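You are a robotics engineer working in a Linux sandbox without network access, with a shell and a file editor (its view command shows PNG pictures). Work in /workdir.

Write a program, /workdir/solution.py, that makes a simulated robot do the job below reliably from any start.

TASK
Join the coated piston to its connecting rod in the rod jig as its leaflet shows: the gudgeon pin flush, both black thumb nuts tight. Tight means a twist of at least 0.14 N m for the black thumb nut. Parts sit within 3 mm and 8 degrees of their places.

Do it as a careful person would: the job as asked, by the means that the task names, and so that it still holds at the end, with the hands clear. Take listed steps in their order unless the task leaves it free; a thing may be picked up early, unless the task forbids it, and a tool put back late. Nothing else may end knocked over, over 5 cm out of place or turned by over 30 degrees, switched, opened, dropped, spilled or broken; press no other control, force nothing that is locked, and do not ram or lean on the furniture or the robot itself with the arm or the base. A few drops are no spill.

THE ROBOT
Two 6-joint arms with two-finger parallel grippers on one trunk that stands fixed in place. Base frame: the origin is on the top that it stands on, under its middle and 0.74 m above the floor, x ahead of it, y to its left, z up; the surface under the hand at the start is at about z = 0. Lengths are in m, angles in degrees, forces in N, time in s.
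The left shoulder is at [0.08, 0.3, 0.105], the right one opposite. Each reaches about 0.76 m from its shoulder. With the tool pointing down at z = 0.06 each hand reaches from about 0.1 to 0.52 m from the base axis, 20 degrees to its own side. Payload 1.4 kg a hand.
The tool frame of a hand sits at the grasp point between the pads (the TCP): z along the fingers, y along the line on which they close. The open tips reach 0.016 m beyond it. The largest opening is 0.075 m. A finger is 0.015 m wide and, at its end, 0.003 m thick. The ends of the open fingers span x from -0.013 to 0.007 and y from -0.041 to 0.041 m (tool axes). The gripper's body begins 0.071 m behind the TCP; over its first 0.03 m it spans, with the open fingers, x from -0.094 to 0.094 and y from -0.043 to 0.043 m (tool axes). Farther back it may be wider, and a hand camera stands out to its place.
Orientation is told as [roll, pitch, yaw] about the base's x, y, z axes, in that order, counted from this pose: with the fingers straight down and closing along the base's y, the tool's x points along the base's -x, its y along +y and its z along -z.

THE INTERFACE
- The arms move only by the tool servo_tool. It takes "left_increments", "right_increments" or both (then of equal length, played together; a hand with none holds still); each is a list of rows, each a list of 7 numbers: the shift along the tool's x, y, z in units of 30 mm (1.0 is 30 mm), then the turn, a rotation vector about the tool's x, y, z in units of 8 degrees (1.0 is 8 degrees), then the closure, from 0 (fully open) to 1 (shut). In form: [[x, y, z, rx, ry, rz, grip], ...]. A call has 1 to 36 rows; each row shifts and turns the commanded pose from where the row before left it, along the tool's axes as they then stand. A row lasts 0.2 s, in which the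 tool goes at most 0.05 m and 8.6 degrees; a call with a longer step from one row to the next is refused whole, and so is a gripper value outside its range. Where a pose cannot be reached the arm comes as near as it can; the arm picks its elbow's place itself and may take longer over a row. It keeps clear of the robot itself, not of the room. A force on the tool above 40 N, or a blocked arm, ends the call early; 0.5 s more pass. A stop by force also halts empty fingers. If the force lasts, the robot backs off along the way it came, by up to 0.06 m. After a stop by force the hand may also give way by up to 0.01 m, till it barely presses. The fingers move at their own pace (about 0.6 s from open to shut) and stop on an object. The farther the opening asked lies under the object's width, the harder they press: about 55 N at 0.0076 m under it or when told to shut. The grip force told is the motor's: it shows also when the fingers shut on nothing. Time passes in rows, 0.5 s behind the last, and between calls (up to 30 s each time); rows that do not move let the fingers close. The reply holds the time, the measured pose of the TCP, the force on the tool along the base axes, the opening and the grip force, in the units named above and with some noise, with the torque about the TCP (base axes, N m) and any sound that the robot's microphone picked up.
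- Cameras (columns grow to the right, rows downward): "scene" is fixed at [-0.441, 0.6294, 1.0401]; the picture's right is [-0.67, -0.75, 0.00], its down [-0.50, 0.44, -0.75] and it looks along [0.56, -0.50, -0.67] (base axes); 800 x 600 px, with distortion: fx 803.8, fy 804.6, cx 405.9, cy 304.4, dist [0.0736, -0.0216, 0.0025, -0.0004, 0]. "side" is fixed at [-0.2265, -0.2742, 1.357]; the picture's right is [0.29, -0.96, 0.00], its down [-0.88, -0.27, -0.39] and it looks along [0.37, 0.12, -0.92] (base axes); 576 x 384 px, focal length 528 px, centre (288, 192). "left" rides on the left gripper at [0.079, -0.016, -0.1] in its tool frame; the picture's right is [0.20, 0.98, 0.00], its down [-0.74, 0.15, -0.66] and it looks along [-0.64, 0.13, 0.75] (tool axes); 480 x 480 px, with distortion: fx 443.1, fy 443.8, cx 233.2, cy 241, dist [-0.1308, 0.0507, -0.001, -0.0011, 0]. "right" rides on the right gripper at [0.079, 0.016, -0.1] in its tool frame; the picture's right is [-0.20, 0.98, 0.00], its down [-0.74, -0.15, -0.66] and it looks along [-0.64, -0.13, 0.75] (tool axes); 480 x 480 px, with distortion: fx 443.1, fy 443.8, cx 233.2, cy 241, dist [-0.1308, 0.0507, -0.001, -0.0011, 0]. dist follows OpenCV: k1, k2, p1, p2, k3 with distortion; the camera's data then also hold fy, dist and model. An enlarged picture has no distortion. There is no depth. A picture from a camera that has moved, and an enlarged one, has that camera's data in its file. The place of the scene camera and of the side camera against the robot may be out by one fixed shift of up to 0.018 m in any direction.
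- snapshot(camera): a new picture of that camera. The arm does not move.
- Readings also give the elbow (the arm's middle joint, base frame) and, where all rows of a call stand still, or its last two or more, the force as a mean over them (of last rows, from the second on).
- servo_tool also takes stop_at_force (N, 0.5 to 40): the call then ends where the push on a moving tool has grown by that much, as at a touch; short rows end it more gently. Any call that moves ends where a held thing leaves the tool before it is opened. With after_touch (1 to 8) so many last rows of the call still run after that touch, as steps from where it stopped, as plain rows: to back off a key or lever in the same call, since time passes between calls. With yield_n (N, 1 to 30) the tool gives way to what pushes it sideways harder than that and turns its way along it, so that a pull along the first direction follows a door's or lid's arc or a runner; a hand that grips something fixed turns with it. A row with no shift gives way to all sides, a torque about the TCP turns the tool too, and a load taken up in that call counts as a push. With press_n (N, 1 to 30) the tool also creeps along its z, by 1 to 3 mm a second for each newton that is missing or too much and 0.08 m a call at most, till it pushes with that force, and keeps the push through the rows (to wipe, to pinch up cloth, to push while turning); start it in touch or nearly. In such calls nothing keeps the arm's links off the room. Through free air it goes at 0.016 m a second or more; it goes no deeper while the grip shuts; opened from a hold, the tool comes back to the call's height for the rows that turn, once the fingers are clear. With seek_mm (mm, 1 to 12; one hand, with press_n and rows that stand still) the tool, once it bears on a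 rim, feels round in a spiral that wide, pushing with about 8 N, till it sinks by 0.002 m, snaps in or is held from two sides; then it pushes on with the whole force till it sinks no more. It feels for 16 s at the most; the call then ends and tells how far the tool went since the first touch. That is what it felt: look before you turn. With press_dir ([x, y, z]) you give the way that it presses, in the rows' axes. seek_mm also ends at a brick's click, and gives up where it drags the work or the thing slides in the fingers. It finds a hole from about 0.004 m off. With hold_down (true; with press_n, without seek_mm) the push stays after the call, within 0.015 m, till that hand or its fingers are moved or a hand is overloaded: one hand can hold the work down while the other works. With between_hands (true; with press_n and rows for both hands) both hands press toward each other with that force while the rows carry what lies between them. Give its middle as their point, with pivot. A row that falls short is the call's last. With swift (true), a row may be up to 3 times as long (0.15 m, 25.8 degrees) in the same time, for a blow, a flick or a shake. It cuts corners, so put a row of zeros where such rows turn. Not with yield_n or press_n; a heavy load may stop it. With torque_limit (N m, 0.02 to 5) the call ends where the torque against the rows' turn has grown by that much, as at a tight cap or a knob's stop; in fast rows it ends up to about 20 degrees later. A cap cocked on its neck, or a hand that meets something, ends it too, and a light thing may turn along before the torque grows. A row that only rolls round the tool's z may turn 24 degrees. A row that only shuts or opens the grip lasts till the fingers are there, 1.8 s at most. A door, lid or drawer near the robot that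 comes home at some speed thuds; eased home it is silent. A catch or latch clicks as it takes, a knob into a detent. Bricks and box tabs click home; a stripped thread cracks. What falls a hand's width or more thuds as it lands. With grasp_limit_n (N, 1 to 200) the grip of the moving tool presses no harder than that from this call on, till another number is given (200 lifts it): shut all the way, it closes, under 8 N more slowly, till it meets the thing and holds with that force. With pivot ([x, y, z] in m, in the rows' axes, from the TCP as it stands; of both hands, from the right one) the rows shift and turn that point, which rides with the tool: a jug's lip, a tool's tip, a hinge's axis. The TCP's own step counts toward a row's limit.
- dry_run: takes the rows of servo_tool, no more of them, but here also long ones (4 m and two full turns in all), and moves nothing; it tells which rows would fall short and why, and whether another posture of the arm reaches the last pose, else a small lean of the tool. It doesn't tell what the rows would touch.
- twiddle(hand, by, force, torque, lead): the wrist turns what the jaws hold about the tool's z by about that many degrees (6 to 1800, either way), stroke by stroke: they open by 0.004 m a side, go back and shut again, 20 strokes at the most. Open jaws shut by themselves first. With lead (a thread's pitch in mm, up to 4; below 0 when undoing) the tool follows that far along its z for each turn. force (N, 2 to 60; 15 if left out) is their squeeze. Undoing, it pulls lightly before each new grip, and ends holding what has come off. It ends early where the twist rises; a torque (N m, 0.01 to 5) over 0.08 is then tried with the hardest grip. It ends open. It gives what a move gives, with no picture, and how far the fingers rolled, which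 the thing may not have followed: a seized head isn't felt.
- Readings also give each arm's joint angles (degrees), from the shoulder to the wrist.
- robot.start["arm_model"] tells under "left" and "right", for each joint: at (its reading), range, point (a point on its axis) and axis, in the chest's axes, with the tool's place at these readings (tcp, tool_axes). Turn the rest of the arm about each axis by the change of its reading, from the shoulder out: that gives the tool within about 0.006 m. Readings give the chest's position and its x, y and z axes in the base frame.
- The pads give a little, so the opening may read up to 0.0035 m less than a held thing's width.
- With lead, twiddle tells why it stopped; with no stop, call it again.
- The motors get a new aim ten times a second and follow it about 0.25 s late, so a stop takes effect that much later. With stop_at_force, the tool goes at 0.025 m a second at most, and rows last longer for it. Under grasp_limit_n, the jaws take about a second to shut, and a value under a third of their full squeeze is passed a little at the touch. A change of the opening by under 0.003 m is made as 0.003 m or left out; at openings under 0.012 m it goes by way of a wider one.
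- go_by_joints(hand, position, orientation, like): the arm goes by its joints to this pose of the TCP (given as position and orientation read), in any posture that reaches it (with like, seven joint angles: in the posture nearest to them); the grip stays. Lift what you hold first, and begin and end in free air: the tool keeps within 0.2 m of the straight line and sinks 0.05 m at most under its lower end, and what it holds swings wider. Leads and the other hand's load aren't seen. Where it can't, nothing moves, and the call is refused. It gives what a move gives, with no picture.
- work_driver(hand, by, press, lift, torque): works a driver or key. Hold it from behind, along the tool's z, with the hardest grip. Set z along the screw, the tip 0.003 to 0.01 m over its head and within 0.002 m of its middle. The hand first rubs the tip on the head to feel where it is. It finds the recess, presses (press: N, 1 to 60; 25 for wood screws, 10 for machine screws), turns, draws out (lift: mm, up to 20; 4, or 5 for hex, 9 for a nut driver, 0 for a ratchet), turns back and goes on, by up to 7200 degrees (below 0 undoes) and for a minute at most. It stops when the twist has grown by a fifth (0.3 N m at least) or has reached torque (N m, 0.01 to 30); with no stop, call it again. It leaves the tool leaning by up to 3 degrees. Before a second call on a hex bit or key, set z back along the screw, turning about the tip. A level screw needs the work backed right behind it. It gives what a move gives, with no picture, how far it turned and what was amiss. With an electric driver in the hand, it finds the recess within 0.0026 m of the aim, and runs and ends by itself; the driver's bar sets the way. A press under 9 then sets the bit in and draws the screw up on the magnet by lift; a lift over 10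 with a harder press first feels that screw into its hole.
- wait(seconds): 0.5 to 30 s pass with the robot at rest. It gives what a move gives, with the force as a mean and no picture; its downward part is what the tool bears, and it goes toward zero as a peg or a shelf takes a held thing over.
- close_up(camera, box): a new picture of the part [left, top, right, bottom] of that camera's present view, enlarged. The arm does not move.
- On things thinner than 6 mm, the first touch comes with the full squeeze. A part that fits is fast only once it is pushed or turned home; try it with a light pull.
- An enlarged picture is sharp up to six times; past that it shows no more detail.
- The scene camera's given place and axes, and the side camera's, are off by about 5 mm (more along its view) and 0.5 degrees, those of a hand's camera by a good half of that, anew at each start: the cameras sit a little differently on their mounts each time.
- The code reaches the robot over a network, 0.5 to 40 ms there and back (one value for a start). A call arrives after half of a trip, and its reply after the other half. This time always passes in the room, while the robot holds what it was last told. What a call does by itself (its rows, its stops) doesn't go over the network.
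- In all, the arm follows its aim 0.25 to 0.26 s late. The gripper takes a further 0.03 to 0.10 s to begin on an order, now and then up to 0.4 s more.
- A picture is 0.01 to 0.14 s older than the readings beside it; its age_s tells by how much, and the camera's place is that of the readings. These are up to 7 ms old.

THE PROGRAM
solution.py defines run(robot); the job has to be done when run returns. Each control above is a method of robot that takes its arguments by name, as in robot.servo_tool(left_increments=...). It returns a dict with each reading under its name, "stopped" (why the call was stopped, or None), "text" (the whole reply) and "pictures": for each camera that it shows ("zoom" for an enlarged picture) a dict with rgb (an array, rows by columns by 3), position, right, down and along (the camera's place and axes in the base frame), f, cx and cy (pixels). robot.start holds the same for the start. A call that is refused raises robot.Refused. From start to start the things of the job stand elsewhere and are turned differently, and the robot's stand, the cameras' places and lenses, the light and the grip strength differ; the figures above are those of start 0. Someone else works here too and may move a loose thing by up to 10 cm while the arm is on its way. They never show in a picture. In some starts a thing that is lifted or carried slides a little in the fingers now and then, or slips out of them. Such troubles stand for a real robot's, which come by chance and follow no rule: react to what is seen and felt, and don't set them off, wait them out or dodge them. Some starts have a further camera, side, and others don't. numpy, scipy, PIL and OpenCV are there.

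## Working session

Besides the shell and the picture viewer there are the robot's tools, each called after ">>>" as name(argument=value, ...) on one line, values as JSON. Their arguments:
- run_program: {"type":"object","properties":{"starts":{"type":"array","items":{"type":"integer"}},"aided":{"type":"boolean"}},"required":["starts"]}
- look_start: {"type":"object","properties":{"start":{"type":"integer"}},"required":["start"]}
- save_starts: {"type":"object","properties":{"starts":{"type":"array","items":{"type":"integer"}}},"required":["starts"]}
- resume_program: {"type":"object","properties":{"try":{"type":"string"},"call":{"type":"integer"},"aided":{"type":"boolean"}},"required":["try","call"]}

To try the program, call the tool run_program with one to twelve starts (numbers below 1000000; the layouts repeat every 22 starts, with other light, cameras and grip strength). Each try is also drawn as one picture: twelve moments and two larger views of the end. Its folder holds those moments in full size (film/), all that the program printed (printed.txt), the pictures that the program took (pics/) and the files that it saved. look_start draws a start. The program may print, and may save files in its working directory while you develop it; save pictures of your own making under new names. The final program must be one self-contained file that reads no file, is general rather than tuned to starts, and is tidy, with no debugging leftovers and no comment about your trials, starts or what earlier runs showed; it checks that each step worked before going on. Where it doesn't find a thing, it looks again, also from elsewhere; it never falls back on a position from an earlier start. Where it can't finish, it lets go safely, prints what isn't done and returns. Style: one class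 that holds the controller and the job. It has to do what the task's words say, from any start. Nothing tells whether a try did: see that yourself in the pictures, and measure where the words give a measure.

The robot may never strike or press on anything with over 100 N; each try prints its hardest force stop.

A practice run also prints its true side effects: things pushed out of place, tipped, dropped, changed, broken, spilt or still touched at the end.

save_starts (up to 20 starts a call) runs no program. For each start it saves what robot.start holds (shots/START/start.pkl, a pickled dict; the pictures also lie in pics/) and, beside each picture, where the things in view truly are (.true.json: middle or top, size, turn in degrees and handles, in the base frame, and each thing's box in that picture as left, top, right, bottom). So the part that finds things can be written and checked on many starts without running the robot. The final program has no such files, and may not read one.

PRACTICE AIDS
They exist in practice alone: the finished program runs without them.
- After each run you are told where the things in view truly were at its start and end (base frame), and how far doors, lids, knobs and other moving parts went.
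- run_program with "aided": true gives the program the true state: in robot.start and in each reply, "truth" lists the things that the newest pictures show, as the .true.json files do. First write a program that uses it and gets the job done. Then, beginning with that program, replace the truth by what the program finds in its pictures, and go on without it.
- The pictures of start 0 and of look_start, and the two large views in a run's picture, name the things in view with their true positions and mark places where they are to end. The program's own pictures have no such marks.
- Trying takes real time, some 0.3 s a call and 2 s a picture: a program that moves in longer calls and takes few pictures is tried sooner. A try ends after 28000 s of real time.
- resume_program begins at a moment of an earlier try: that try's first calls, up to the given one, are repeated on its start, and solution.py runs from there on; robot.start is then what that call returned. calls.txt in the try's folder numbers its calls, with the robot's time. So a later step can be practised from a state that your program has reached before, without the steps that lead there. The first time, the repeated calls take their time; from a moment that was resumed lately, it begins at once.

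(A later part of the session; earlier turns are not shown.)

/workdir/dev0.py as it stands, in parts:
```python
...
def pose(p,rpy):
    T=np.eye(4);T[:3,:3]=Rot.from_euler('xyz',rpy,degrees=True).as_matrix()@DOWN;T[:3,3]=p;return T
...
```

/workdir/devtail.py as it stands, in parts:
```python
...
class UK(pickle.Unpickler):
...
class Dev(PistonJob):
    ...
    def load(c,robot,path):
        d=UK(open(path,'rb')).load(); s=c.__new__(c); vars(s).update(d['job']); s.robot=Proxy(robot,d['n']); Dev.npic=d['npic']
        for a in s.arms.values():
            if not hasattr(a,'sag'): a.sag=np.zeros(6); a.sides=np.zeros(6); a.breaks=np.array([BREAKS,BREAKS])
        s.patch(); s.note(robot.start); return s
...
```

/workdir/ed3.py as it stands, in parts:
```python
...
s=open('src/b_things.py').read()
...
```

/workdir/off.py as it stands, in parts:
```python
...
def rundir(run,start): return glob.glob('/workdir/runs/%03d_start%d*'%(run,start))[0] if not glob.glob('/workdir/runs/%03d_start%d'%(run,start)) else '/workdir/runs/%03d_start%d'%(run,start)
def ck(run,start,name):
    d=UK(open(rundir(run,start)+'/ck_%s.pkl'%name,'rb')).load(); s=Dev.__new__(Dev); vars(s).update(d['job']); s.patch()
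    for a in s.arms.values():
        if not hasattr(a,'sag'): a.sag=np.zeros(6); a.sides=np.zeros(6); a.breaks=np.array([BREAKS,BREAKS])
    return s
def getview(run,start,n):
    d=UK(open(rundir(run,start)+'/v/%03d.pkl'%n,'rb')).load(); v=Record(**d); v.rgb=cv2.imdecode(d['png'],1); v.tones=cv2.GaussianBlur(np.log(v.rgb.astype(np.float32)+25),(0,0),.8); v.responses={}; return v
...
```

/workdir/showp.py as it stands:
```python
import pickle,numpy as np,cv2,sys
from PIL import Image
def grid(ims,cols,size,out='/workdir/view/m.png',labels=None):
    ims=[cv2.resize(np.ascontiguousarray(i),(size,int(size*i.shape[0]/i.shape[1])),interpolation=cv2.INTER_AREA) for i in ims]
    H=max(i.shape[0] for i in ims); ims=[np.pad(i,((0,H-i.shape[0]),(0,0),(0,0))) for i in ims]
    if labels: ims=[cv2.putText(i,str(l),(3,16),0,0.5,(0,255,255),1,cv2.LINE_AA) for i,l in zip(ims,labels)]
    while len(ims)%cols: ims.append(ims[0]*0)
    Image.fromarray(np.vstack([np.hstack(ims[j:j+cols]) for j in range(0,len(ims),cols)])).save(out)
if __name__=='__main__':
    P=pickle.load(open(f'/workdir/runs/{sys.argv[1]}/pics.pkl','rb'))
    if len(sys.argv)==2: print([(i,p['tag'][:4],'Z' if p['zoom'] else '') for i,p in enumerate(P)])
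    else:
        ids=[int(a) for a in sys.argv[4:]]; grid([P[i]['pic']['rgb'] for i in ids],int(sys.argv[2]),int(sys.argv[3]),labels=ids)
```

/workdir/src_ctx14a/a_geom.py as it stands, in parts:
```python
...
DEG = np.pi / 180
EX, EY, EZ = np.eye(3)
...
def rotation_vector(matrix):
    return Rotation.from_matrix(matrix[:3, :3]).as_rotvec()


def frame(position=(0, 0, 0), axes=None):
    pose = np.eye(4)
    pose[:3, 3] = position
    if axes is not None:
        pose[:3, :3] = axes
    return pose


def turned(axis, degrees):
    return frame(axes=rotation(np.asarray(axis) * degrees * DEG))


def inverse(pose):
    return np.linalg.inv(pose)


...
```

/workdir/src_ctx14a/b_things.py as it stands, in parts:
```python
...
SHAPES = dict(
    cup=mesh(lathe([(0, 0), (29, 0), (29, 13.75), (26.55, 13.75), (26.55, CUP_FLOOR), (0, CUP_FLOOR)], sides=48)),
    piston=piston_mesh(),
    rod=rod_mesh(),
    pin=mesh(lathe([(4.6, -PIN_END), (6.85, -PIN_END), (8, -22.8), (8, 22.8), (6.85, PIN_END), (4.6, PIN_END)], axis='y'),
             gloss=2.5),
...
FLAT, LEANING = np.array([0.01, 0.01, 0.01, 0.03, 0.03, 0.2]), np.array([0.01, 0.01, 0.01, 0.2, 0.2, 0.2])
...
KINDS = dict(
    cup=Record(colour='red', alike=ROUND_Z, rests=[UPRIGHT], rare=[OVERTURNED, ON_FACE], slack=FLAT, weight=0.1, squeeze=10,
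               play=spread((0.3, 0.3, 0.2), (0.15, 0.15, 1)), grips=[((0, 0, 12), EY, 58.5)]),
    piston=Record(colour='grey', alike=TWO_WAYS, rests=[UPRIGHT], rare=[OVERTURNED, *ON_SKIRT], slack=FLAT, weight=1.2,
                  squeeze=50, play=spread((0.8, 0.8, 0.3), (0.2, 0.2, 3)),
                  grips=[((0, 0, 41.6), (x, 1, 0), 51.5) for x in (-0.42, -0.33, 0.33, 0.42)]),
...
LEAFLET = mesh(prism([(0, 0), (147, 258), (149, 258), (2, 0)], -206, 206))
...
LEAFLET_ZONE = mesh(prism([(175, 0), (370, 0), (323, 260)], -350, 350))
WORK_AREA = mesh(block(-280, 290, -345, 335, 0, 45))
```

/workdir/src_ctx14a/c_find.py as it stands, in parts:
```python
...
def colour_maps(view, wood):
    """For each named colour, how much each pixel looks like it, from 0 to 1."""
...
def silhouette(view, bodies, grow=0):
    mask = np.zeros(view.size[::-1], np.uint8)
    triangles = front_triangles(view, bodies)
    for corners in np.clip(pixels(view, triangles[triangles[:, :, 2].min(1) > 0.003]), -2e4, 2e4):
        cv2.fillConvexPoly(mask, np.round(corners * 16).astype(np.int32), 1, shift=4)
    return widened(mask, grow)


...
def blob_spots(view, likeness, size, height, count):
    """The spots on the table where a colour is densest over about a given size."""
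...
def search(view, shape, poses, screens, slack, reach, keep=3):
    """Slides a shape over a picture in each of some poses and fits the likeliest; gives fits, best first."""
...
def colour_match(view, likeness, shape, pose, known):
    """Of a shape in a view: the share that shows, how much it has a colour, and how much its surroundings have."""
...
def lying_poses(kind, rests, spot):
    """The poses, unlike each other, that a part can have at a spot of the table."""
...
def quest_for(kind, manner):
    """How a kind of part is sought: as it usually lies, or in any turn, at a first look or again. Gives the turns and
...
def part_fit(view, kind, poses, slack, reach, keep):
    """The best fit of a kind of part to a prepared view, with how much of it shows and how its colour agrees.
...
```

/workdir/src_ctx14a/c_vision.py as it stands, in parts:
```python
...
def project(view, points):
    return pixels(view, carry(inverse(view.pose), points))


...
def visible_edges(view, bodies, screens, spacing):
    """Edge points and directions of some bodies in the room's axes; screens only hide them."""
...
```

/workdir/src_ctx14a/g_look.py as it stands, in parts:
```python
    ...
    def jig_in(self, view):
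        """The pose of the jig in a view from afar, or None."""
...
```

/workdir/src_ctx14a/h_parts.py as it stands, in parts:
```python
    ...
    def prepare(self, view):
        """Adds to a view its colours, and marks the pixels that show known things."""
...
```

```bash
cd /workdir && sed -n 168,280p src/g_look.py; grep -n "def regroup" -B2 -A75 src/i_hands.py; sed -n 255,275p src/b_things.py; grep -n "def quest_for" -A16 src/*.py | cut -d- -f3-
```

```text
    def jig_in(self, view):
        """The pose of the jig in a view from afar, or None."""
        bench = silhouette(view, [(mesh(block(150, 480, -400, 150, 0, 100)), np.eye(4))]) & ~silhouette(view, view.screens)
        green = colour_maps(view, self.wood[view.camera])['green']
        poses = [frame(spot * [1, 1, 0]) @ turned(EZ, yaw)
                 for spot in blob_spots(view, green * bench, 0.05, 0.055, 4) for yaw in range(-30, 31, 10)]
        fits = search(view, JIG, poses, [], FLAT, 0.05)
        if not fits or fits[0].score < LEAST_SCORE or fits[0].count < 120:
            return None
        spot, yaw = ray_at_height(view, project(view, fits[0].pose[:3, 3]), 0), rotation_vector(fits[0].pose)[2]
        return frame(spot) @ turned(EZ, yaw / DEG)

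    def find_jig(self):
        """Finds the jig, and the leaflet beside it, from afar; the arms swing aside where they are in the way."""
        leaflet = None
        for swing in (25, 0, -35):
            for hand, side in zip(HANDS, (1, -1)):
                self.travel(hand, PARKED + [side * swing * DEG, 0, 0, 0, 0, 0])
            for camera in sorted(self.robot.start['pictures'], key=lambda camera: camera in HANDS):
                if self.jig.pose is None or (leaflet is None and camera not in HANDS):
                    view = self.picture(camera)
                    jig = self.jig_in(view)
                    if jig is not None:
                        leaflet = self.leaflet_in(view, jig)
                        self.jig.pose = jig if self.jig.pose is None or leaflet is not None else self.jig.pose
            if self.jig.pose is not None:
                self.room['furniture'] = (FURNITURE, self.jig.pose)
                self.room['leaflet'] = (LEAFLET_ZONE, self.jig.pose) if leaflet is None else (LEAFLET_ROOM, leaflet)
            if leaflet is not None:
                break
        if self.jig.pose is None:
            raise Trouble('the jig was not found')

    def leaflet_in(self, view, jig):
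        """The pose of the leaflet in a view from afar, or None."""
        poses = [jig @ frame((0.2, y, 0)) @ turned(EZ, yaw) for y in (-0.1, 0, 0.1) for yaw in range(-8, 9, 2)]
        white = colour_maps(view, self.wood[view.camera])['white']
        covered = silhouette(view, view.screens, 4)
        fits = search(view, LEAFLET, poses, [], FLAT * [1, 1, 0.1, 0.2, 0.2, 1], 0.06, 6)
        matches = [colour_match(view, white, LEAFLET, each.pose, covered) for each in fits]
        scores = [each.score * np.sqrt(shown) * (inside - around) for each, (shown, inside, around) in zip(fits, matches)]
        best = fits[np.argmax(scores)]
        return lowered(view.pose[:3, 3], LEAFLET, best.pose) if max(scores) > 0.2 and abs(best.pose[2, 3]) < 0.03 else None

    def find_tray(self, view):
        usual = self.jig.pose @ frame((-0.082, -0.205, 0))
        if 'tray' not in self.room and len(visible_edges(view, [(TRAY, usual)], [], 4)[0]) > 150:
            best = search(view, TRAY, [usual @ turned(EZ, yaw) for yaw in range(-6, 7, 3)], [], FLAT, 0.04)[0]
            if best.score > 0.5:
                self.room['tray'] = (TRAY, lowered(view.pose[:3, 3], TRAY, best.pose))

    def park(self, hand):
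        return self.travel(hand, PARKED)

    def calibrating_views(self, hand, count=5):
        """Looks at the jig from postures as unlike each other as may be, view by view."""
        options = self.viewpoints(hand, carry(self.jig.pose, JIG.middle), (0.24, 0.4), (35, 90), 5000)
        tried, good = [], 0
        while good < count and len(tried) < 3 * count and len(options):
            if good:
                choice = np.argmax(np.linalg.norm(options[:, None] - tried, axis=2).min(1))
            else:
                choice = np.argmin(np.linalg.norm(options - np.median(options, axis=0), axis=1))
            tried.append(options[choice])
            options = np.delete(options, choice, axis=0)
            if self.travel(hand, tried[-1]):
                view = self.picture(hand)
                if self.sight(view, self.jig):
                    good += 1
                    if good > 1:
                        yield view
        if good < 3:
            raise Trouble('the %s hand could not see the jig' % hand)

    def cells_shown(self, view, cells, screens):
        """Tells for each spot of the table whether a view shows it, and all round it, sharply enough."""
        points = (cells[:, None] + [[0.03, 0, 0.01], [-0.03, 0, 0.01], [0, 0.03, 0.01], [0, -0.03, 0.01]]).reshape(-1, 3)
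        seen = carry(inverse(view.pose), points)
        spots = pixels(view, seen)
        shown = ((spots > 0) & (spots < view.size)).all(1) & (np.linalg.norm(seen, axis=1) < 0.5)
        shown &= unit(view.pose[:3, 3] - points)[:, 2] > 0.6
        shown[shown] = ~hidden(view, seen[shown], front_triangles(view, screens + [(POSTS, self.jig.pose)]))
        return shown.reshape(-1, 4).all(1)

    def scanning_views(self, hand, cells):
        """Takes views from above, one by one, till the hand has seen what it can of some spots of the table."""
        arm = self.arms[hand]
        options = np.concatenate([self.viewpoints(hand, cell, (0.25, 0.42), (50, 90), 300)[:10]
                                  for cell in cells[::len(cells) // 25 + 1]] + [np.zeros((0, 6))])
        lens, shown = Record(**vars(self.lenses[hand])), np.zeros((len(options), len(cells)), bool)
        for k, tool in enumerate(forward(arm.base, options)):
            lens.pose = tool @ arm.mount
            shown[k] = self.cells_shown(lens, cells, hand_bodies(tool, arm.opening))
        while shown.any():
            choice = np.argmax(shown.sum(1))
            shown[choice] = False
            if self.travel(hand, options[choice]):
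                view = self.picture(hand)
                self.sight(view, self.jig)
                shown &= ~self.cells_shown(view, cells, view.screens)
                yield view

    def table_cells(self, apart=0.1):
        """Spots of the table where a part may lie: not under the leaflet, and apart from the robot."""
        cells = carry(self.jig.pose, list(product(np.arange(-0.23, 0.27, 0.035), np.arange(-0.32, 0.32, 0.035), [0])))
        for centre in (ARM_BASE['left'], ARM_BASE['right'], np.eye(4)):
            cells = cells[np.linalg.norm(cells - centre[:3, 3], axis=1) > apart]
        leaflet, pose = self.room['leaflet']
        beyond = (carry(inverse(pose), cells)[:, :2] > leaflet.points[:, :2].min(0)).all(1)
        beyond &= carry(inverse(pose), cells)[:, 1] < leaflet.points[:, 1].max()
        return cells[(cells[:, 0] > 0.06) & ~beyond]
703-        return part.pose is not None
704-
705:    def regroup(self, ways):
706-        """After a mishap: empties the hands and finds the part that was being handled anew.
707-
708-        It is looked for where it was last, then on the table, and then in its place, into which it may have fallen."""
709-        self.empty_hands()
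710-        errand = self.errand
711-        if not errand or errand.part.place is not None:
712-            return self.recover()
713-        for stop, tool in zip(errand.stops, errand.tools):
714-            self.arms[errand.hand].failures.append(stop.pose @ tool)
715-        part, last = errand.part, errand.last if errand.part.pose is None else errand.part.pose
716-        self.errand = Record(part=part, last=last, stops=[], tools=[])
717-        inside, part.pose = self.in_jig(part, last), None
718-        if not (inside and self.shows_at(part, last, ways[0])):
719-            self.recover(last[:3, 3])
720-        if inside and part.pose is None and part.kind != 'pin':
721-            self.shows_at(part, self.seat(ways[0]), ways[0])
722-
723-    def do(self, ways):
724-        """Carries out a step, starting afresh where something goes wrong; tells whether it is done."""
725-        self.errand = None
726-        for arm in self.arms.values():
727-            arm.failures = []
728-        for attempt in range(ATTEMPTS):
729-            try:
730-                if attempt:
731-                    self.regroup(ways)
732-                self.attempt(ways)
733-                return True
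734-            except self.mishaps as trouble:
735-                print('At the %s: %s.' % (ways[0].name, trouble))
736-        return False
# What else stands on the bench: the leaflet and the tray, and in the jig's axes the trolley, the wall and other work.
LEAFLET = mesh(prism([(0, 0), (147, 258), (149, 258), (2, 0)], -206, 206))
LEAFLET_ROOM = mesh(prism([(-8, 0), (139, 262), (155, 262), (8, 0)], -213, 213))
TRAY_HEIGHT = 7
TRAY = mesh(block(-35.2, 35.2, -100.6, 100.6, 0, TRAY_HEIGHT))
FURNITURE = mesh(block(-400, 380, -700, -345, -20, 155), block(-60, 90, -530, -450, 0, 205),
                 block(-450, -310, -560, -420, 0, 420), block(370, 380, -600, 750, 0, 600),
                 block(-130, 175, 345, 600, 0, 50), prism([(175, 0), (370, 0), (323, 260)], 350, 750))
LEAFLET_ZONE = mesh(prism([(175, 0), (370, 0), (323, 260)], -350, 350))
WORK_AREA = mesh(block(-280, 290, -345, 335, 0, 45))
src/c_find.py:147:def quest_for(kind, manner):
    """How a kind of part is sought: as it usually lies, or in any turn, at a first look or again. Gives the turns and
    their slack, and the score and the share of the part that have to show."""
    score, shown = dict(usual=(0.5, 0.7), thorough=(0.5, 0.9), again=(LEAST_SCORE, 0.7))[manner]
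    if manner == 'usual':
        return Record(rests=KINDS[kind].rests, slack=KINDS[kind].slack, score=score, shown=shown)
    return Record(rests=KINDS[kind].rests + KINDS[kind].rare, slack=LEANING, score=score, shown=shown)


def part_fit(view, kind, poses, slack, reach, keep):
    """The best fit of a kind of part to a prepared view, with how much of it shows and how its colour agrees.

    Between the usual and the rare turns, the one wins that accounts for more edges."""
    shape, likeness, bests = SHAPES[kind], view.colours[KINDS[kind].colour], []
    for usual in (True, False):
        fits = search(view, shape, [pose for pose in poses if lies_as_usual(kind, pose) == usual], [], slack, reach, keep)
        for result in fits:
```

```bash
cd /workdir && grep -h "ident pin" runs/03[0-9]_start25/log.txt runs/02[6-9]_start3/log.txt | cut -c1-150; cat > t103.py <<'E'
from off import *
run,start=int(sys.argv[1]),int(sys.argv[2]); P=np.array([float(x) for x in sys.argv[3].split(',')])*1e-3
j=ck(run,start,'survey'); print('jig',j.jig.pose[:3,3]*1e3)
out=[]
for f in sorted(glob.glob(rundir(run,start)+'/v/*.pkl')):
    n=int(f[-7:-4]); d=UK(open(f,'rb')).load(); v=Record(**d)
    q=inverse(v.pose)@np.r_[P,1]
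    if q[2]>0:
        u=project(v,P[None])[0]
        if (u>0).all() and (u<v.size).all(): out.append('%d%s(%d,%d d%.2f f%d)'%(n,v.camera[0],u[0],u[1],q[2],np.ravel(v.focal)[0]))
print(' '.join(out))
E
python t103.py 34 47 560,-370,7
```

```text
  ident pin False 0.5 #9 score 0.66 shown 0.90 colour 0.28 around 0.00 [ 560.61 -370.99   11.14]
  ident pin False 0.5 #18 score 0.21 shown 0.86 colour 0.74 around 0.17 [610.77 115.35  21.76]
  ident pin False 0.5 #22 score 0.34 shown 0.87 colour 0.42 around 0.03 [265.03 148.93   6.72]
  ident pin True 0.5 #32 score 0.60 shown 1.00 colour 0.50 around 0.00 [ 566.78 -375.64    5.47]
  ident pin False #34 score 0.26 shown 0.81 colour 0.47 around 0.02 [ 108.8  -284.99    1.91]
  ident pin False #47 score 0.36 shown 0.96 colour 0.23 around 0.01 [351.47 -78.57  14.48]
  ident pin False #51 score 0.29 shown 0.75 colour 0.46 around 0.01 [290.14 -63.64  10.84]
  ident pin False #180 score 0.34 shown 1.00 colour 0.30 around 0.11 [ 383.87 -165.74    5.62]
  ident pin False #182 score 0.31 shown 1.00 colour 0.99 around 0.53 [544.31  85.61 -14.96]
  ident pin False #9 score 0.66 shown 0.93 colour 0.20 around 0.00 [ 547.94 -384.48   12.04]
  ident pin False #18 score 0.25 shown 0.91 colour 0.46 around 0.09 [597.63  99.78   3.33]
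  ident pin False #19 score 0.25 shown 0.91 colour 0.61 around 0.13 [590.95 103.63  10.62]
  ident pin True #31 score 0.63 shown 1.00 colour 0.51 around 0.00 [ 551.43 -392.81   12.94]
jig [ 337.09 -112.33    0.  ]
1s(331,199 d1.33 f803) 2s(159,123 d1.52 f527) 3s(331,199 d1.33 f803) 4s(159,123 d1.52 f527) 5s(331,199 d1.33 f803) 6s(159,123 d1.52 f527) 7l(67,196 d0.58 f443) 8l(334,38 d0.62 f443) 13l(389,218 d0.56 f443) 15l(94,117 d0.60 f443) 24r(219,469 d0.46 f443) 25r(471,169 d0.53 f443) 30r(19,103 d0.40 f443) 33r(360,288 d0.39 f443) 35r(218,439 d0.50 f443) 38r(431,215 d0.39 f443) 42r(385,393 d0.48 f443) 45r(450,457 d0.46 f443) 73l(460,93 d0.48 f443) 140l(99,0 d0.45 f443) 143l(127,359 d0.57 f443) 150l(40,158 d0.52 f443) 151l(60,67 d0.45 f443) 152l(433,120 d0.42 f443) 153r(79,196 d0.39 f443) 162r(109,263 d0.56 f443) 164r(12,365 d0.56 f653) 166r(17,372 d0.56 f644) 168r(41,381 d0.56 f639) 170r(46,382 d0.56 f635) 172r(53,386 d0.56 f639) 173r(398,477 d0.41 f443) 222r(371,288 d0.46 f443) 225r(413,431 d0.55 f443) 241r(8,176 d0.45 f443) 243r(444,349 d0.47 f443) 246r(373,310 d0.44 f443) 261r(433,342 d0.41 f443) 268r(288,468 d0.56 f443) 270r(361,429 d0.46 f443)
```

```bash
cd /workdir && python off.py -p 34 4 330 47:30,33,38,222,246,261,279,280 && grep -n "^def colour_maps" -A45 src/c_find.py; grep -n "^def blob_spots" -A22 src/c_find.py;  grep -n "^def part_fit" -A28 src/c_find.py; grep -n "^def colour_match" -A16 src/c_find.py; grep -n "^def standing_out" -A12 src/c_find.py
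```

```text
23:def colour_maps(view, wood):
24-    """For each named colour, how much each pixel looks like it, from 0 to 1."""
25-    red, blue, light = np.moveaxis(hues(view) - wood, 2, 0).astype(np.float32)
26-    green = ramp(-red, 0.33, 0.45) * ramp(-blue, -0.6, -0.45)
27-    coolness = (0.9 * blue - 1.2 * red) * ramp(-blue, -0.75, -0.6) * (1 - green)
28-    grey = ramp(coolness, 0.14, 0.28)
29-    return dict(green=green, grey=grey, white=grey * ramp(light, -0.15, 0.3),
30-                black=ramp(-light, 0.15, 0.5) * ramp(coolness, 0.05, 0.16),
31-                red=ramp(red, 0.35, 0.6) * ramp(blue, -0.05, 0.1), copper=ramp(red, 0.1, 0.25) * ramp(-blue, 0, 0.12))
32-
33-
34-def silhouette(view, bodies, grow=0):
35-    mask = np.zeros(view.size[::-1], np.uint8)
36-    triangles = front_triangles(view, bodies)
37-    for corners in np.clip(pixels(view, triangles[triangles[:, :, 2].min(1) > 0.003]), -2e4, 2e4):
38-        cv2.fillConvexPoly(mask, np.round(corners * 16).astype(np.int32), 1, shift=4)
39-    return widened(mask, grow)
40-
41-
42-def tones_at(view, points):
43-    """How light a view is at some points of the room."""
44-    spots = project(view, points.reshape(-1, 3)).reshape(*points.shape[:2], 2).astype(np.float32)
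45-    return cv2.remap(view.tones, spots, None, cv2.INTER_LINEAR, borderMode=cv2.BORDER_REPLICATE).mean(2)
46-
47-
48-def widened(mask, grow):
49-    if grow < 1:
50-        return mask > 0
51-    return cv2.distanceTransform((mask == 0).astype(np.uint8), cv2.DIST_L2, 3) <= grow
52-
53-
54-def pixels_per_metre(view, point):
55-    return view.focal[0] / max(carry(inverse(view.pose), point)[2], 0.02)
56-
57-
58-def blob_spots(view, likeness, size, height, count):
59-    """The spots on the table where a colour is densest over about a given size."""
60-    density = cv2.GaussianBlur(likeness, (0, 0), size * pixels_per_metre(view, ray_at_height(view, view.size / 2, 0)) / 3)
61-    spots = []
62-    for _ in range(count):
63-        _, best, _, pixel = cv2.minMaxLoc(density)
64-        if best < 0.1:
65-            break
66-        spots.append(ray_at_height(view, pixel, height))
67-        cv2.circle(density, pixel, int(size * pixels_per_metre(view, spots[-1])), 0, -1)
68-    return spots
58:def blob_spots(view, likeness, size, height, count):
59-    """The spots on the table where a colour is densest over about a given size."""
60-    density = cv2.GaussianBlur(likeness, (0, 0), size * pixels_per_metre(view, ray_at_height(view, view.size / 2, 0)) / 3)
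61-    spots = []
62-    for _ in range(count):
63-        _, best, _, pixel = cv2.minMaxLoc(density)
64-        if best < 0.1:
65-            break
66-        spots.append(ray_at_height(view, pixel, height))
67-        cv2.circle(density, pixel, int(size * pixels_per_metre(view, spots[-1])), 0, -1)
68-    return spots
69-
70-
71-# ---------------------------------------------------------------- finding things
72-
73-def search(view, shape, poses, screens, slack, reach, keep=3):
74-    """Slides a shape over a picture in each of some poses and fits the likeliest; gives fits, best first."""
75-    slid = []
76-    for pose in poses:
77-        middle = carry(pose, shape.middle)
78-        scale = pixels_per_metre(view, middle)
79-        shrink = int(np.clip(shape.radius * scale / 30 + 0.7, 1, 4))
80-        shift, score = best_shift(view, [(shape, pose)], screens, min(reach * scale, 160), shrink)
156:def part_fit(view, kind, poses, slack, reach, keep):
157-    """The best fit of a kind of part to a prepared view, with how much of it shows and how its colour agrees.
158-
159-    Between the usual and the rare turns, the one wins that accounts for more edges."""
160-    shape, likeness, bests = SHAPES[kind], view.colours[KINDS[kind].colour], []
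161-    for usual in (True, False):
162-        fits = search(view, shape, [pose for pose in poses if lies_as_usual(kind, pose) == usual], [], slack, reach, keep)
163-        for result in fits:
164-            result.shown, result.colour, result.around = colour_match(view, likeness, shape, result.pose, view.known)
165-            result.merit = result.score * np.sqrt(result.shown) * (result.colour - result.around + 0.3) * (0.8 + 0.2 * usual)
166-        bests += sorted(fits, key=lambda each: each.merit)[-1:]
167-    return max(bests, key=lambda each: each.merit * each.count * (1 - 0.28 / max(each.score, 0.3)))
168-
169-
170-def standing_out(view, scale):
171-    """How much each pixel differs in brightness from those about 15 mm round it."""
172-    light = cv2.resize(view.rgb.mean(2).astype(np.uint8), None, fx=500 / scale, fy=500 / scale, interpolation=cv2.INTER_AREA)
173-    usual = cv2.resize(cv2.medianBlur(light, 17), view.rgb.shape[1::-1])
174-    differs = ramp(np.abs(hues(view)[..., 2] - np.log(usual + 8.0)), 0.06, 0.16).astype(np.float32)
175-    return cv2.morphologyEx(differs, cv2.MORPH_CLOSE, np.ones((int(scale * 4 * MM) | 1,) * 2))
121:def colour_match(view, likeness, shape, pose, known):
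122-    """Of a shape in a view: the share that shows, how much it has a colour, and how much its surroundings have."""
123-    inside = silhouette(view, [(shape, pose)])
124-    around = widened(inside, 5 * MM * pixels_per_metre(view, carry(pose, shape.middle))) & ~widened(inside, 1.5)
125-    spots = project(view, carry(pose, shape.points))
126-    framed = ((spots > 0) & (spots < view.size)).all(1).mean()
127-    shown = inside & ~known
128-    return (framed * shown.sum() / (inside.sum() + 1), likeness[shown].sum() / (shown.sum() + 1),
129-            likeness[around & ~known].sum() / (around.sum() + 1))
130-
131-
132-def lying_poses(kind, rests, spot):
133-    """The poses, unlike each other, that a part can have at a spot of the table."""
134-    poses = []
135-    for rest in rests:
136-        spins = np.isclose((rest @ KINDS[kind].alike @ inverse(rest))[:, 2, 2], 1).sum()
137-        poses += [on_table(SHAPES[kind], turned(EZ, yaw) @ rest, spot) for yaw in range(0, 360 // spins, 15)]
170:def standing_out(view, scale):
171-    """How much each pixel differs in brightness from those about 15 mm round it."""
172-    light = cv2.resize(view.rgb.mean(2).astype(np.uint8), None, fx=500 / scale, fy=500 / scale, interpolation=cv2.INTER_AREA)
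173-    usual = cv2.resize(cv2.medianBlur(light, 17), view.rgb.shape[1::-1])
174-    differs = ramp(np.abs(hues(view)[..., 2] - np.log(usual + 8.0)), 0.06, 0.16).astype(np.float32)
175-    return cv2.morphologyEx(differs, cv2.MORPH_CLOSE, np.ones((int(scale * 4 * MM) | 1,) * 2))
```

View /workdir/view/m.png

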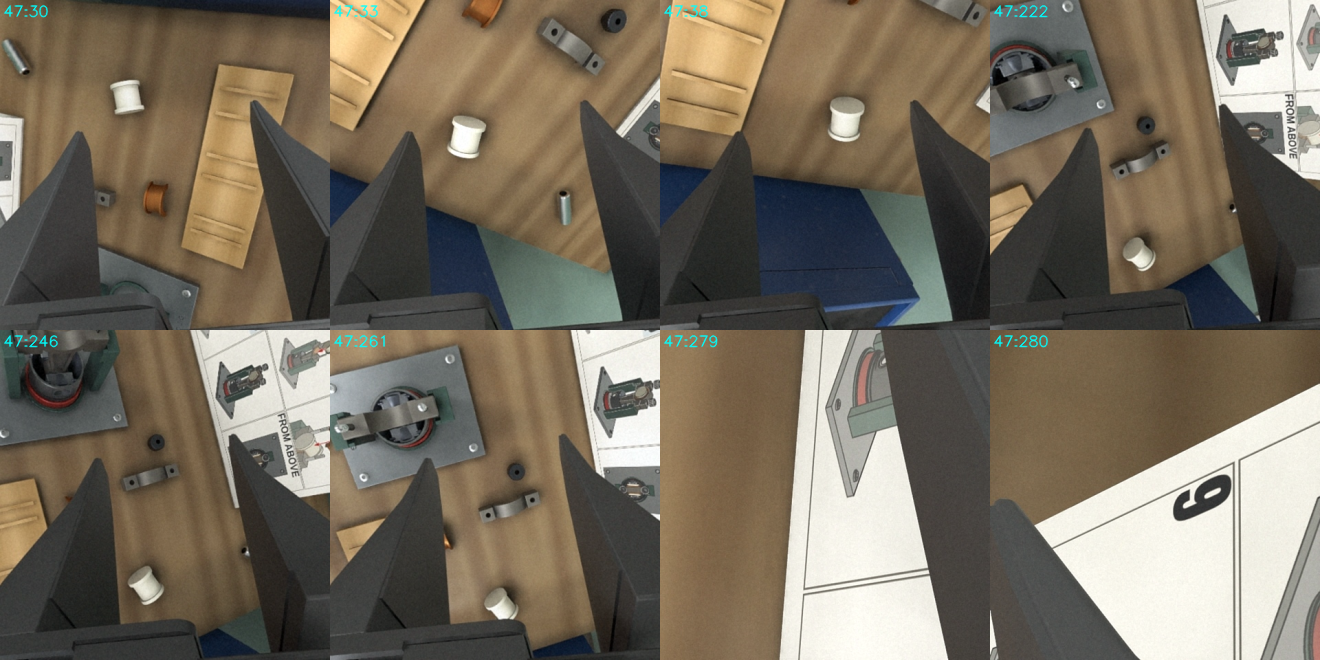

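```bash
cd /workdir && cat > t104.py <<'E'
from off import *
run,start=int(sys.argv[1]),int(sys.argv[2]); kind=sys.argv[3]
j=ck(run,start,'survey'); print('jig',j.jig.pose[:3,3]*1e3,'leaflet',j.room['leaflet'][1][:3,3]*1e3,rotation_vector(j.room['leaflet'][1])/DEG, j.wood)
ims=[]
for p in j.parts:
    if p.kind==kind: p.pose=None
for n in map(int,sys.argv[4].split(',')):
    v=getview(run,start,n); j.prepare(v)
    like=v.colours[KINDS[kind].colour]*silhouette(v,[(WORK_AREA,j.jig.pose)])
    q=quest_for(kind,'thorough'); shape=SHAPES[kind]
    for spot in blob_spots(v,like,shape.radius,shape.radius/2,5):
        f=part_fit(v,kind,lying_poses(kind,q.rests,spot),q.slack,.7*shape.radius,2)
        print(n,'spot',spot*1e3,'score %.2f shown %.2f colour %.2f around %.2f merit %.2f'%(f.score,f.shown,f.colour,f.around,f.merit))
    im=v.rgb.copy(); im[v.known]//=2; ims+= [im,np.dstack([like*255,v.colours['green']*255,like*255]).astype(np.uint8)]
grid(ims,4,330)
E
python t104.py 34 47 pin 30,33,279,280; sed -n 1,22p src/c_find.py; grep -n "wood" src/*.py | grep -v "^src/c_find" | cut -c1-190
```

```text
jig [ 337.09 -112.33    0.  ] leaflet [ 337.09 -112.33    0.  ] [ 0.   0.  -0.5] {'scene': array([ 0.17, -0.32,  4.55], dtype=float32), 'side': array([ 0.19, -0.28,  4.47], dtype=float32), 'left': array([ 0.2 , -0.28,  4.72], dtype=float32), 'right': array([ 0.18, -0.29,  4.8 ], dtype=float32)}
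279 spot [555.09 -14.91  12.62] score 0.48 shown 0.38 colour 0.99 around 0.54 merit 0.22
279 spot [552.16  10.72  12.62] score 0.47 shown 0.92 colour 0.93 around 0.55 merit 0.31
279 spot [548.76  36.95  12.62] score 0.46 shown 0.91 colour 0.93 around 0.55 merit 0.30
279 spot [544.16  71.22  12.62] score 0.22 shown 0.47 colour 0.72 around 0.35 merit 0.10
279 spot [575.32   2.67  12.62] score 0.27 shown 0.60 colour 0.98 around 0.52 merit 0.16
280 spot [604.08 109.68  12.62] score 0.25 shown 0.86 colour 0.99 around 0.47 merit 0.19
280 spot [639.47 154.85  12.62] score 0.28 shown 1.00 colour 0.98 around 0.91 merit 0.11
280 spot [626.03 128.07  12.62] score 0.28 shown 1.00 colour 0.98 around 0.90 merit 0.11
280 spot [583.94 124.71  12.62] score 0.33 shown 0.96 colour 0.89 around 0.46 merit 0.24
280 spot [623.29  94.41  12.62] score 0.32 shown 0.50 colour 0.93 around 0.79 merit 0.10


# ---------------------------------------------------------------- colours

def ramp(values, low, high):
    return np.clip((values - low) / (high - low), 0, 1)


def hues(view):
    """Red and blue against green, and brightness, all as logs."""
    tones = np.log(cv2.GaussianBlur(view.rgb.astype(np.float32), (0, 0), 1.0) + 8)
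    return np.stack([tones[..., 0] - tones[..., 1], tones[..., 2] - tones[..., 1], tones.mean(2)], axis=2)


def wood_hue(view):
    """The hue of the table: the commonest warm one in a picture."""
    found = hues(view)[::3, ::3].reshape(-1, 3)
    warmth = found[:, 0] - found[:, 1]
    found = found[(warmth > 0.28) & (warmth < 0.9)]
    return np.median(found, axis=0) if len(found) > 500 else np.array([0.2, -0.3, 4.6])


src/f_move.py:24:        self.room, self.wood, self.lenses, self.hunches = {}, {}, {}, []
src/g_look.py:17:            self.wood.setdefault(camera, wood_hue(view))
src/g_look.py:172:        green = colour_maps(view, self.wood[view.camera])['green']
src/g_look.py:205:        white = colour_maps(view, self.wood[view.camera])['white']
src/h_parts.py:7:        view.colours = colour_maps(view, self.wood[view.camera])
```

View /workdir/view/m.png

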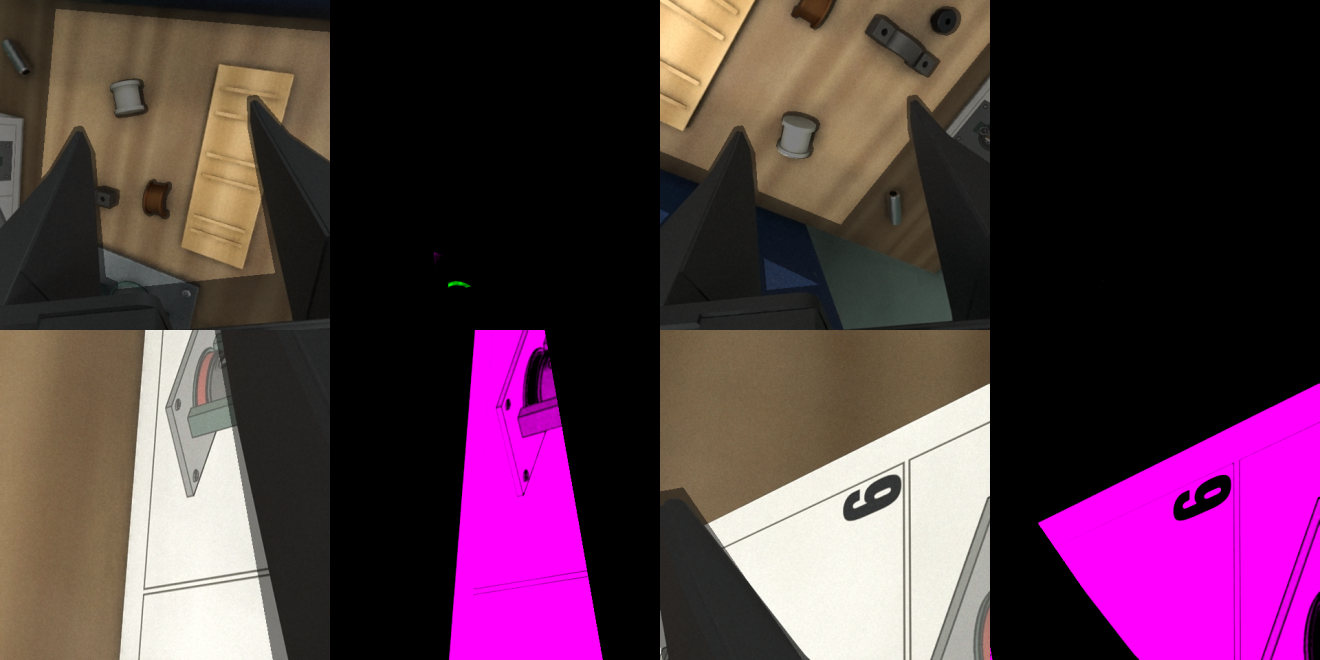

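```bash
cd /workdir && cat > t105.py <<'E'
from off import *
for d in sorted(glob.glob('runs/03[234]_start*')):
    run,start=int(d[5:8]),int(d.split('start')[1])
    j=ck(run,start,'survey'); sh,P=j.room['leaflet']; r=inverse(j.jig.pose)@P
    cams=''.join(UK(open(d+'/v/%03d.pkl'%n,'rb')).load()['camera'][:2]+' ' for n in range(1,8) if os.path.exists(d+'/v/%03d.pkl'%n))
    print(run,start,start%22,'ZONE' if sh is LEAFLET_ZONE else '%s %.1f'%(np.round(r[:2,3]*1e3),rotation_vector(r)[2]/DEG),cams)
E
python t105.py | sort -k3 -n; cat > t106.py <<'E'
from off import *
run,start=int(sys.argv[1]),int(sys.argv[2])
j=ck(run,start,'survey'); ims=[]
for n in map(int,sys.argv[3].split(',')):
    view=getview(run,start,n); jig=j.jig_in(view)
    print(n,view.camera,'jig',None if jig is None else jig[:3,3]*1e3)
    if jig is None: jig=j.jig.pose
    poses = [jig @ frame((0.2, y, 0)) @ turned(EZ, yaw) for y in (-0.1, 0, 0.1) for yaw in range(-8, 9, 2)]
    white = colour_maps(view, j.wood[view.camera])['white']
    covered = silhouette(view, view.screens, 4)
    fits = search(view, LEAFLET, poses, [], FLAT * [1, 1, 0.1, 0.2, 0.2, 1], 0.06, 6)
    matches = [colour_match(view, white, LEAFLET, each.pose, covered) for each in fits]
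    scores = [each.score * np.sqrt(shown) * (inside - around) for each, (shown, inside, around) in zip(fits, matches)]
    im=view.rgb.copy(); im[covered]//=2
    for f,m,s in zip(fits,matches,scores):
        print('   ',(inverse(jig)@f.pose)[:3,3]*1e3,rotation_vector(inverse(jig)@f.pose)/DEG,'%.2f'%f.score,np.array(m),'%.2f'%s)
    f=fits[np.argmax(scores)]
    for u,w in project(view,visible_edges(view,[(LEAFLET,f.pose)],[],6)[0]): cv2.circle(im,(int(u),int(w)),1,(0,255,0),-1)
    ims+=[im,np.dstack([white*255]*3).astype(np.uint8)]
grid(ims,4,330)
E
python t106.py 34 47 1,2,3,4,5,6
```

```text
33 22 0 [ 193. -112.] -0.5 sc le le le le le le 
34 44 0 [ 194. -114.] -0.9 sc le le le le le le 
32 23 1 [186.  57.] 2.0 sc le le le le le le 
34 45 1 [185.  58.] 2.3 sc le le le le le le 
32 24 2 [193.  45.] 1.1 sc le le le le le le 
33 46 2 [194.  47.] 0.8 sc le le le le le le 
32 25 3 [201.   9.] -0.1 sc le le le le le le 
34 47 3 ZONE sc si sc si sc si le 
33 26 4 [193.  25.] 0.7 sc le le le le le le 
34 48 4 [199.  19.] 0.7 sc le le le le le le 
32 27 5 [157. -83.] -1.9 sc si le le le le le 
34 49 5 [157. -85.] -1.9 sc si le le le le le 
32 28 6 [183. -48.] 5.6 sc le le le le le le 
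33 29 7 [200.   3.] 1.3 sc si sc le le le le 
34 51 7 [197.  10.] 0.2 sc si le le le le le 
32 30 8 [196.  -2.] -1.5 sc le le le le le le 
34 52 8 [193.  -2.] -0.7 sc le le le le le le 
33 31 9 [175.  88.] 2.1 sc le le le le le le 
34 53 9 [175.  96.] 2.7 sc si le le le le le 
32 32 10 [190.  51.] 2.6 sc le le le le le le 
34 54 10 [191.  47.] 2.3 sc le le le le le le 
33 33 11 [184.  31.] 0.3 sc le le le le le le 
34 55 11 [193.  30.] -1.2 sc le le le le le le 
32 34 12 [204. -33.] -1.3 sc le le le le le le 
33 56 12 [206. -30.] -0.5 sc le le le le le le 
34 78 12 [205. -30.] -0.3 sc le le le le le le 
32 35 13 [205.  -2.] -2.1 sc le le le le le le 
32 36 14 [194.  22.] 0.8 sc le le le le le le 
33 58 14 [198.  23.] -2.0 sc le le le le le le 
34 80 14 [205.  20.] -0.7 sc le le le le le le 
33 37 15 [196.  -2.] -0.8 sc le le le le le le 
33 59 15 [195.  -4.] -0.7 sc le le le le le le 
32 38 16 [197.   4.] -0.7 sc le le le le le le 
33 39 17 [203. -39.] 0.3 sc le le le le le le 
33 40 18 [198.  19.] 0.4 sc le le le le le le 
32 41 19 [199.  -6.] 0.1 sc le le le le le le 
1 scene jig [ 337.1  -112.19    0.  ]
    [208.46   8.31   2.56] [-1.54  0.1  -1.41] 0.76 [0.75 0.9  0.37] 0.35
    [211.71   6.2   -0.25] [-1.83 -0.06 -1.7 ] 0.76 [0.75 0.9  0.38] 0.34
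    [211.68   6.2   -0.25] [-1.83 -0.04 -1.71] 0.76 [0.75 0.9  0.38] 0.34
    [216.4    7.46  -3.96] [-0.55 -0.24  0.28] 0.72 [0.75 0.9  0.55] 0.21
    [177.34  38.02  33.43] [-0.41 -0.63  0.34] 0.59 [0.75 0.86 0.17] 0.35
    [178.48  35.58  31.57] [-0.39 -0.26  0.39] 0.59 [0.75 0.86 0.17] 0.35
2 side jig None
    [203.64  22.62  22.38] [-0.02  0.1   1.32] 0.86 [1.   0.93 0.11] 0.70
    [203.64  22.63  22.37] [-0.02  0.1   1.32] 0.86 [1.   0.93 0.11] 0.70
    [207.35  17.67  -1.73] [0.16 0.96 1.37] 0.79 [1.   0.93 0.23] 0.55
    [207.81  17.36  -4.82] [0.28 1.06 1.45] 0.79 [1.   0.93 0.23] 0.55
    [207.81  17.37  -4.83] [0.29 1.06 1.46] 0.79 [1.   0.93 0.23] 0.55
    [207.81  17.34  -4.81] [0.27 1.06 1.45] 0.79 [1.   0.93 0.23] 0.55
3 scene jig [ 337.02 -112.2     0.  ]
    [179.97  28.88  29.09] [0.8  0.3  1.86] 0.78 [0.7  0.89 0.14] 0.49
    [177.95  30.61  31.34] [0.96 0.13 2.12] 0.76 [0.7  0.89 0.14] 0.47
    [212.86   5.89  -1.15] [-1.97 -0.08 -1.53] 0.76 [0.71 0.9  0.33] 0.36
    [212.85   5.88  -1.16] [-1.97 -0.06 -1.53] 0.76 [0.71 0.9  0.33] 0.36
    [213.1    5.79  -1.27] [-1.99 -0.13 -1.54] 0.75 [0.71 0.9  0.33] 0.36
    [179.75  34.81  29.81] [-0.5  -0.06  0.43] 0.67 [0.7  0.88 0.14] 0.41
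4 side jig None
    [203.64  22.61  22.38] [-0.02  0.1   1.32] 0.86 [1.   0.93 0.11] 0.70
    [203.64  22.61  22.38] [-0.02  0.1   1.32] 0.86 [1.   0.93 0.11] 0.70
    [207.82  17.37  -4.84] [0.29 1.06 1.46] 0.79 [1.   0.93 0.23] 0.56
    [207.81  17.35  -4.83] [0.28 1.06 1.46] 0.79 [1.   0.93 0.23] 0.56
    [207.82  17.34  -4.82] [0.27 1.06 1.45] 0.79 [1.   0.93 0.23] 0.56
    [207.35  17.6   -1.71] [0.14 0.96 1.36] 0.79 [1.   0.93 0.23] 0.55
5 scene jig None
    [209.06   8.64   2.33] [-1.6  -0.07 -1.27] 0.80 [0.68 0.91 0.21] 0.46
    [209.04   8.64   2.32] [-1.6  -0.06 -1.27] 0.80 [0.68 0.91 0.21] 0.46
    [209.05   8.63   2.3 ] [-1.6  -0.05 -1.28] 0.79 [0.68 0.91 0.21] 0.46
    [215.28   8.57  -3.41] [-0.45  0.01  0.38] 0.75 [0.69 0.91 0.37] 0.33
    [215.01   8.7   -3.32] [-0.42  0.09  0.37] 0.75 [0.69 0.9  0.37] 0.33
    [177.15  37.32  32.39] [-0.39 -0.11  0.41] 0.58 [0.67 0.87 0.14] 0.35
6 side jig None
    [203.64  22.61  22.37] [-0.03  0.1   1.32] 0.86 [1.   0.93 0.09] 0.72
    [207.83  17.39  -4.87] [0.29 1.06 1.46] 0.80 [1.   0.93 0.2 ] 0.58
    [207.81  17.43  -4.85] [0.3  1.06 1.47] 0.80 [1.   0.93 0.2 ] 0.58
    [207.81  17.41  -4.84] [0.29 1.06 1.46] 0.80 [1.   0.93 0.2 ] 0.58
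    [207.81  17.4   -4.83] [0.28 1.06 1.46] 0.80 [1.   0.93 0.2 ] 0.58
    [207.35  17.6   -1.71] [0.13 0.96 1.36] 0.79 [1.   0.93 0.2 ] 0.58
```

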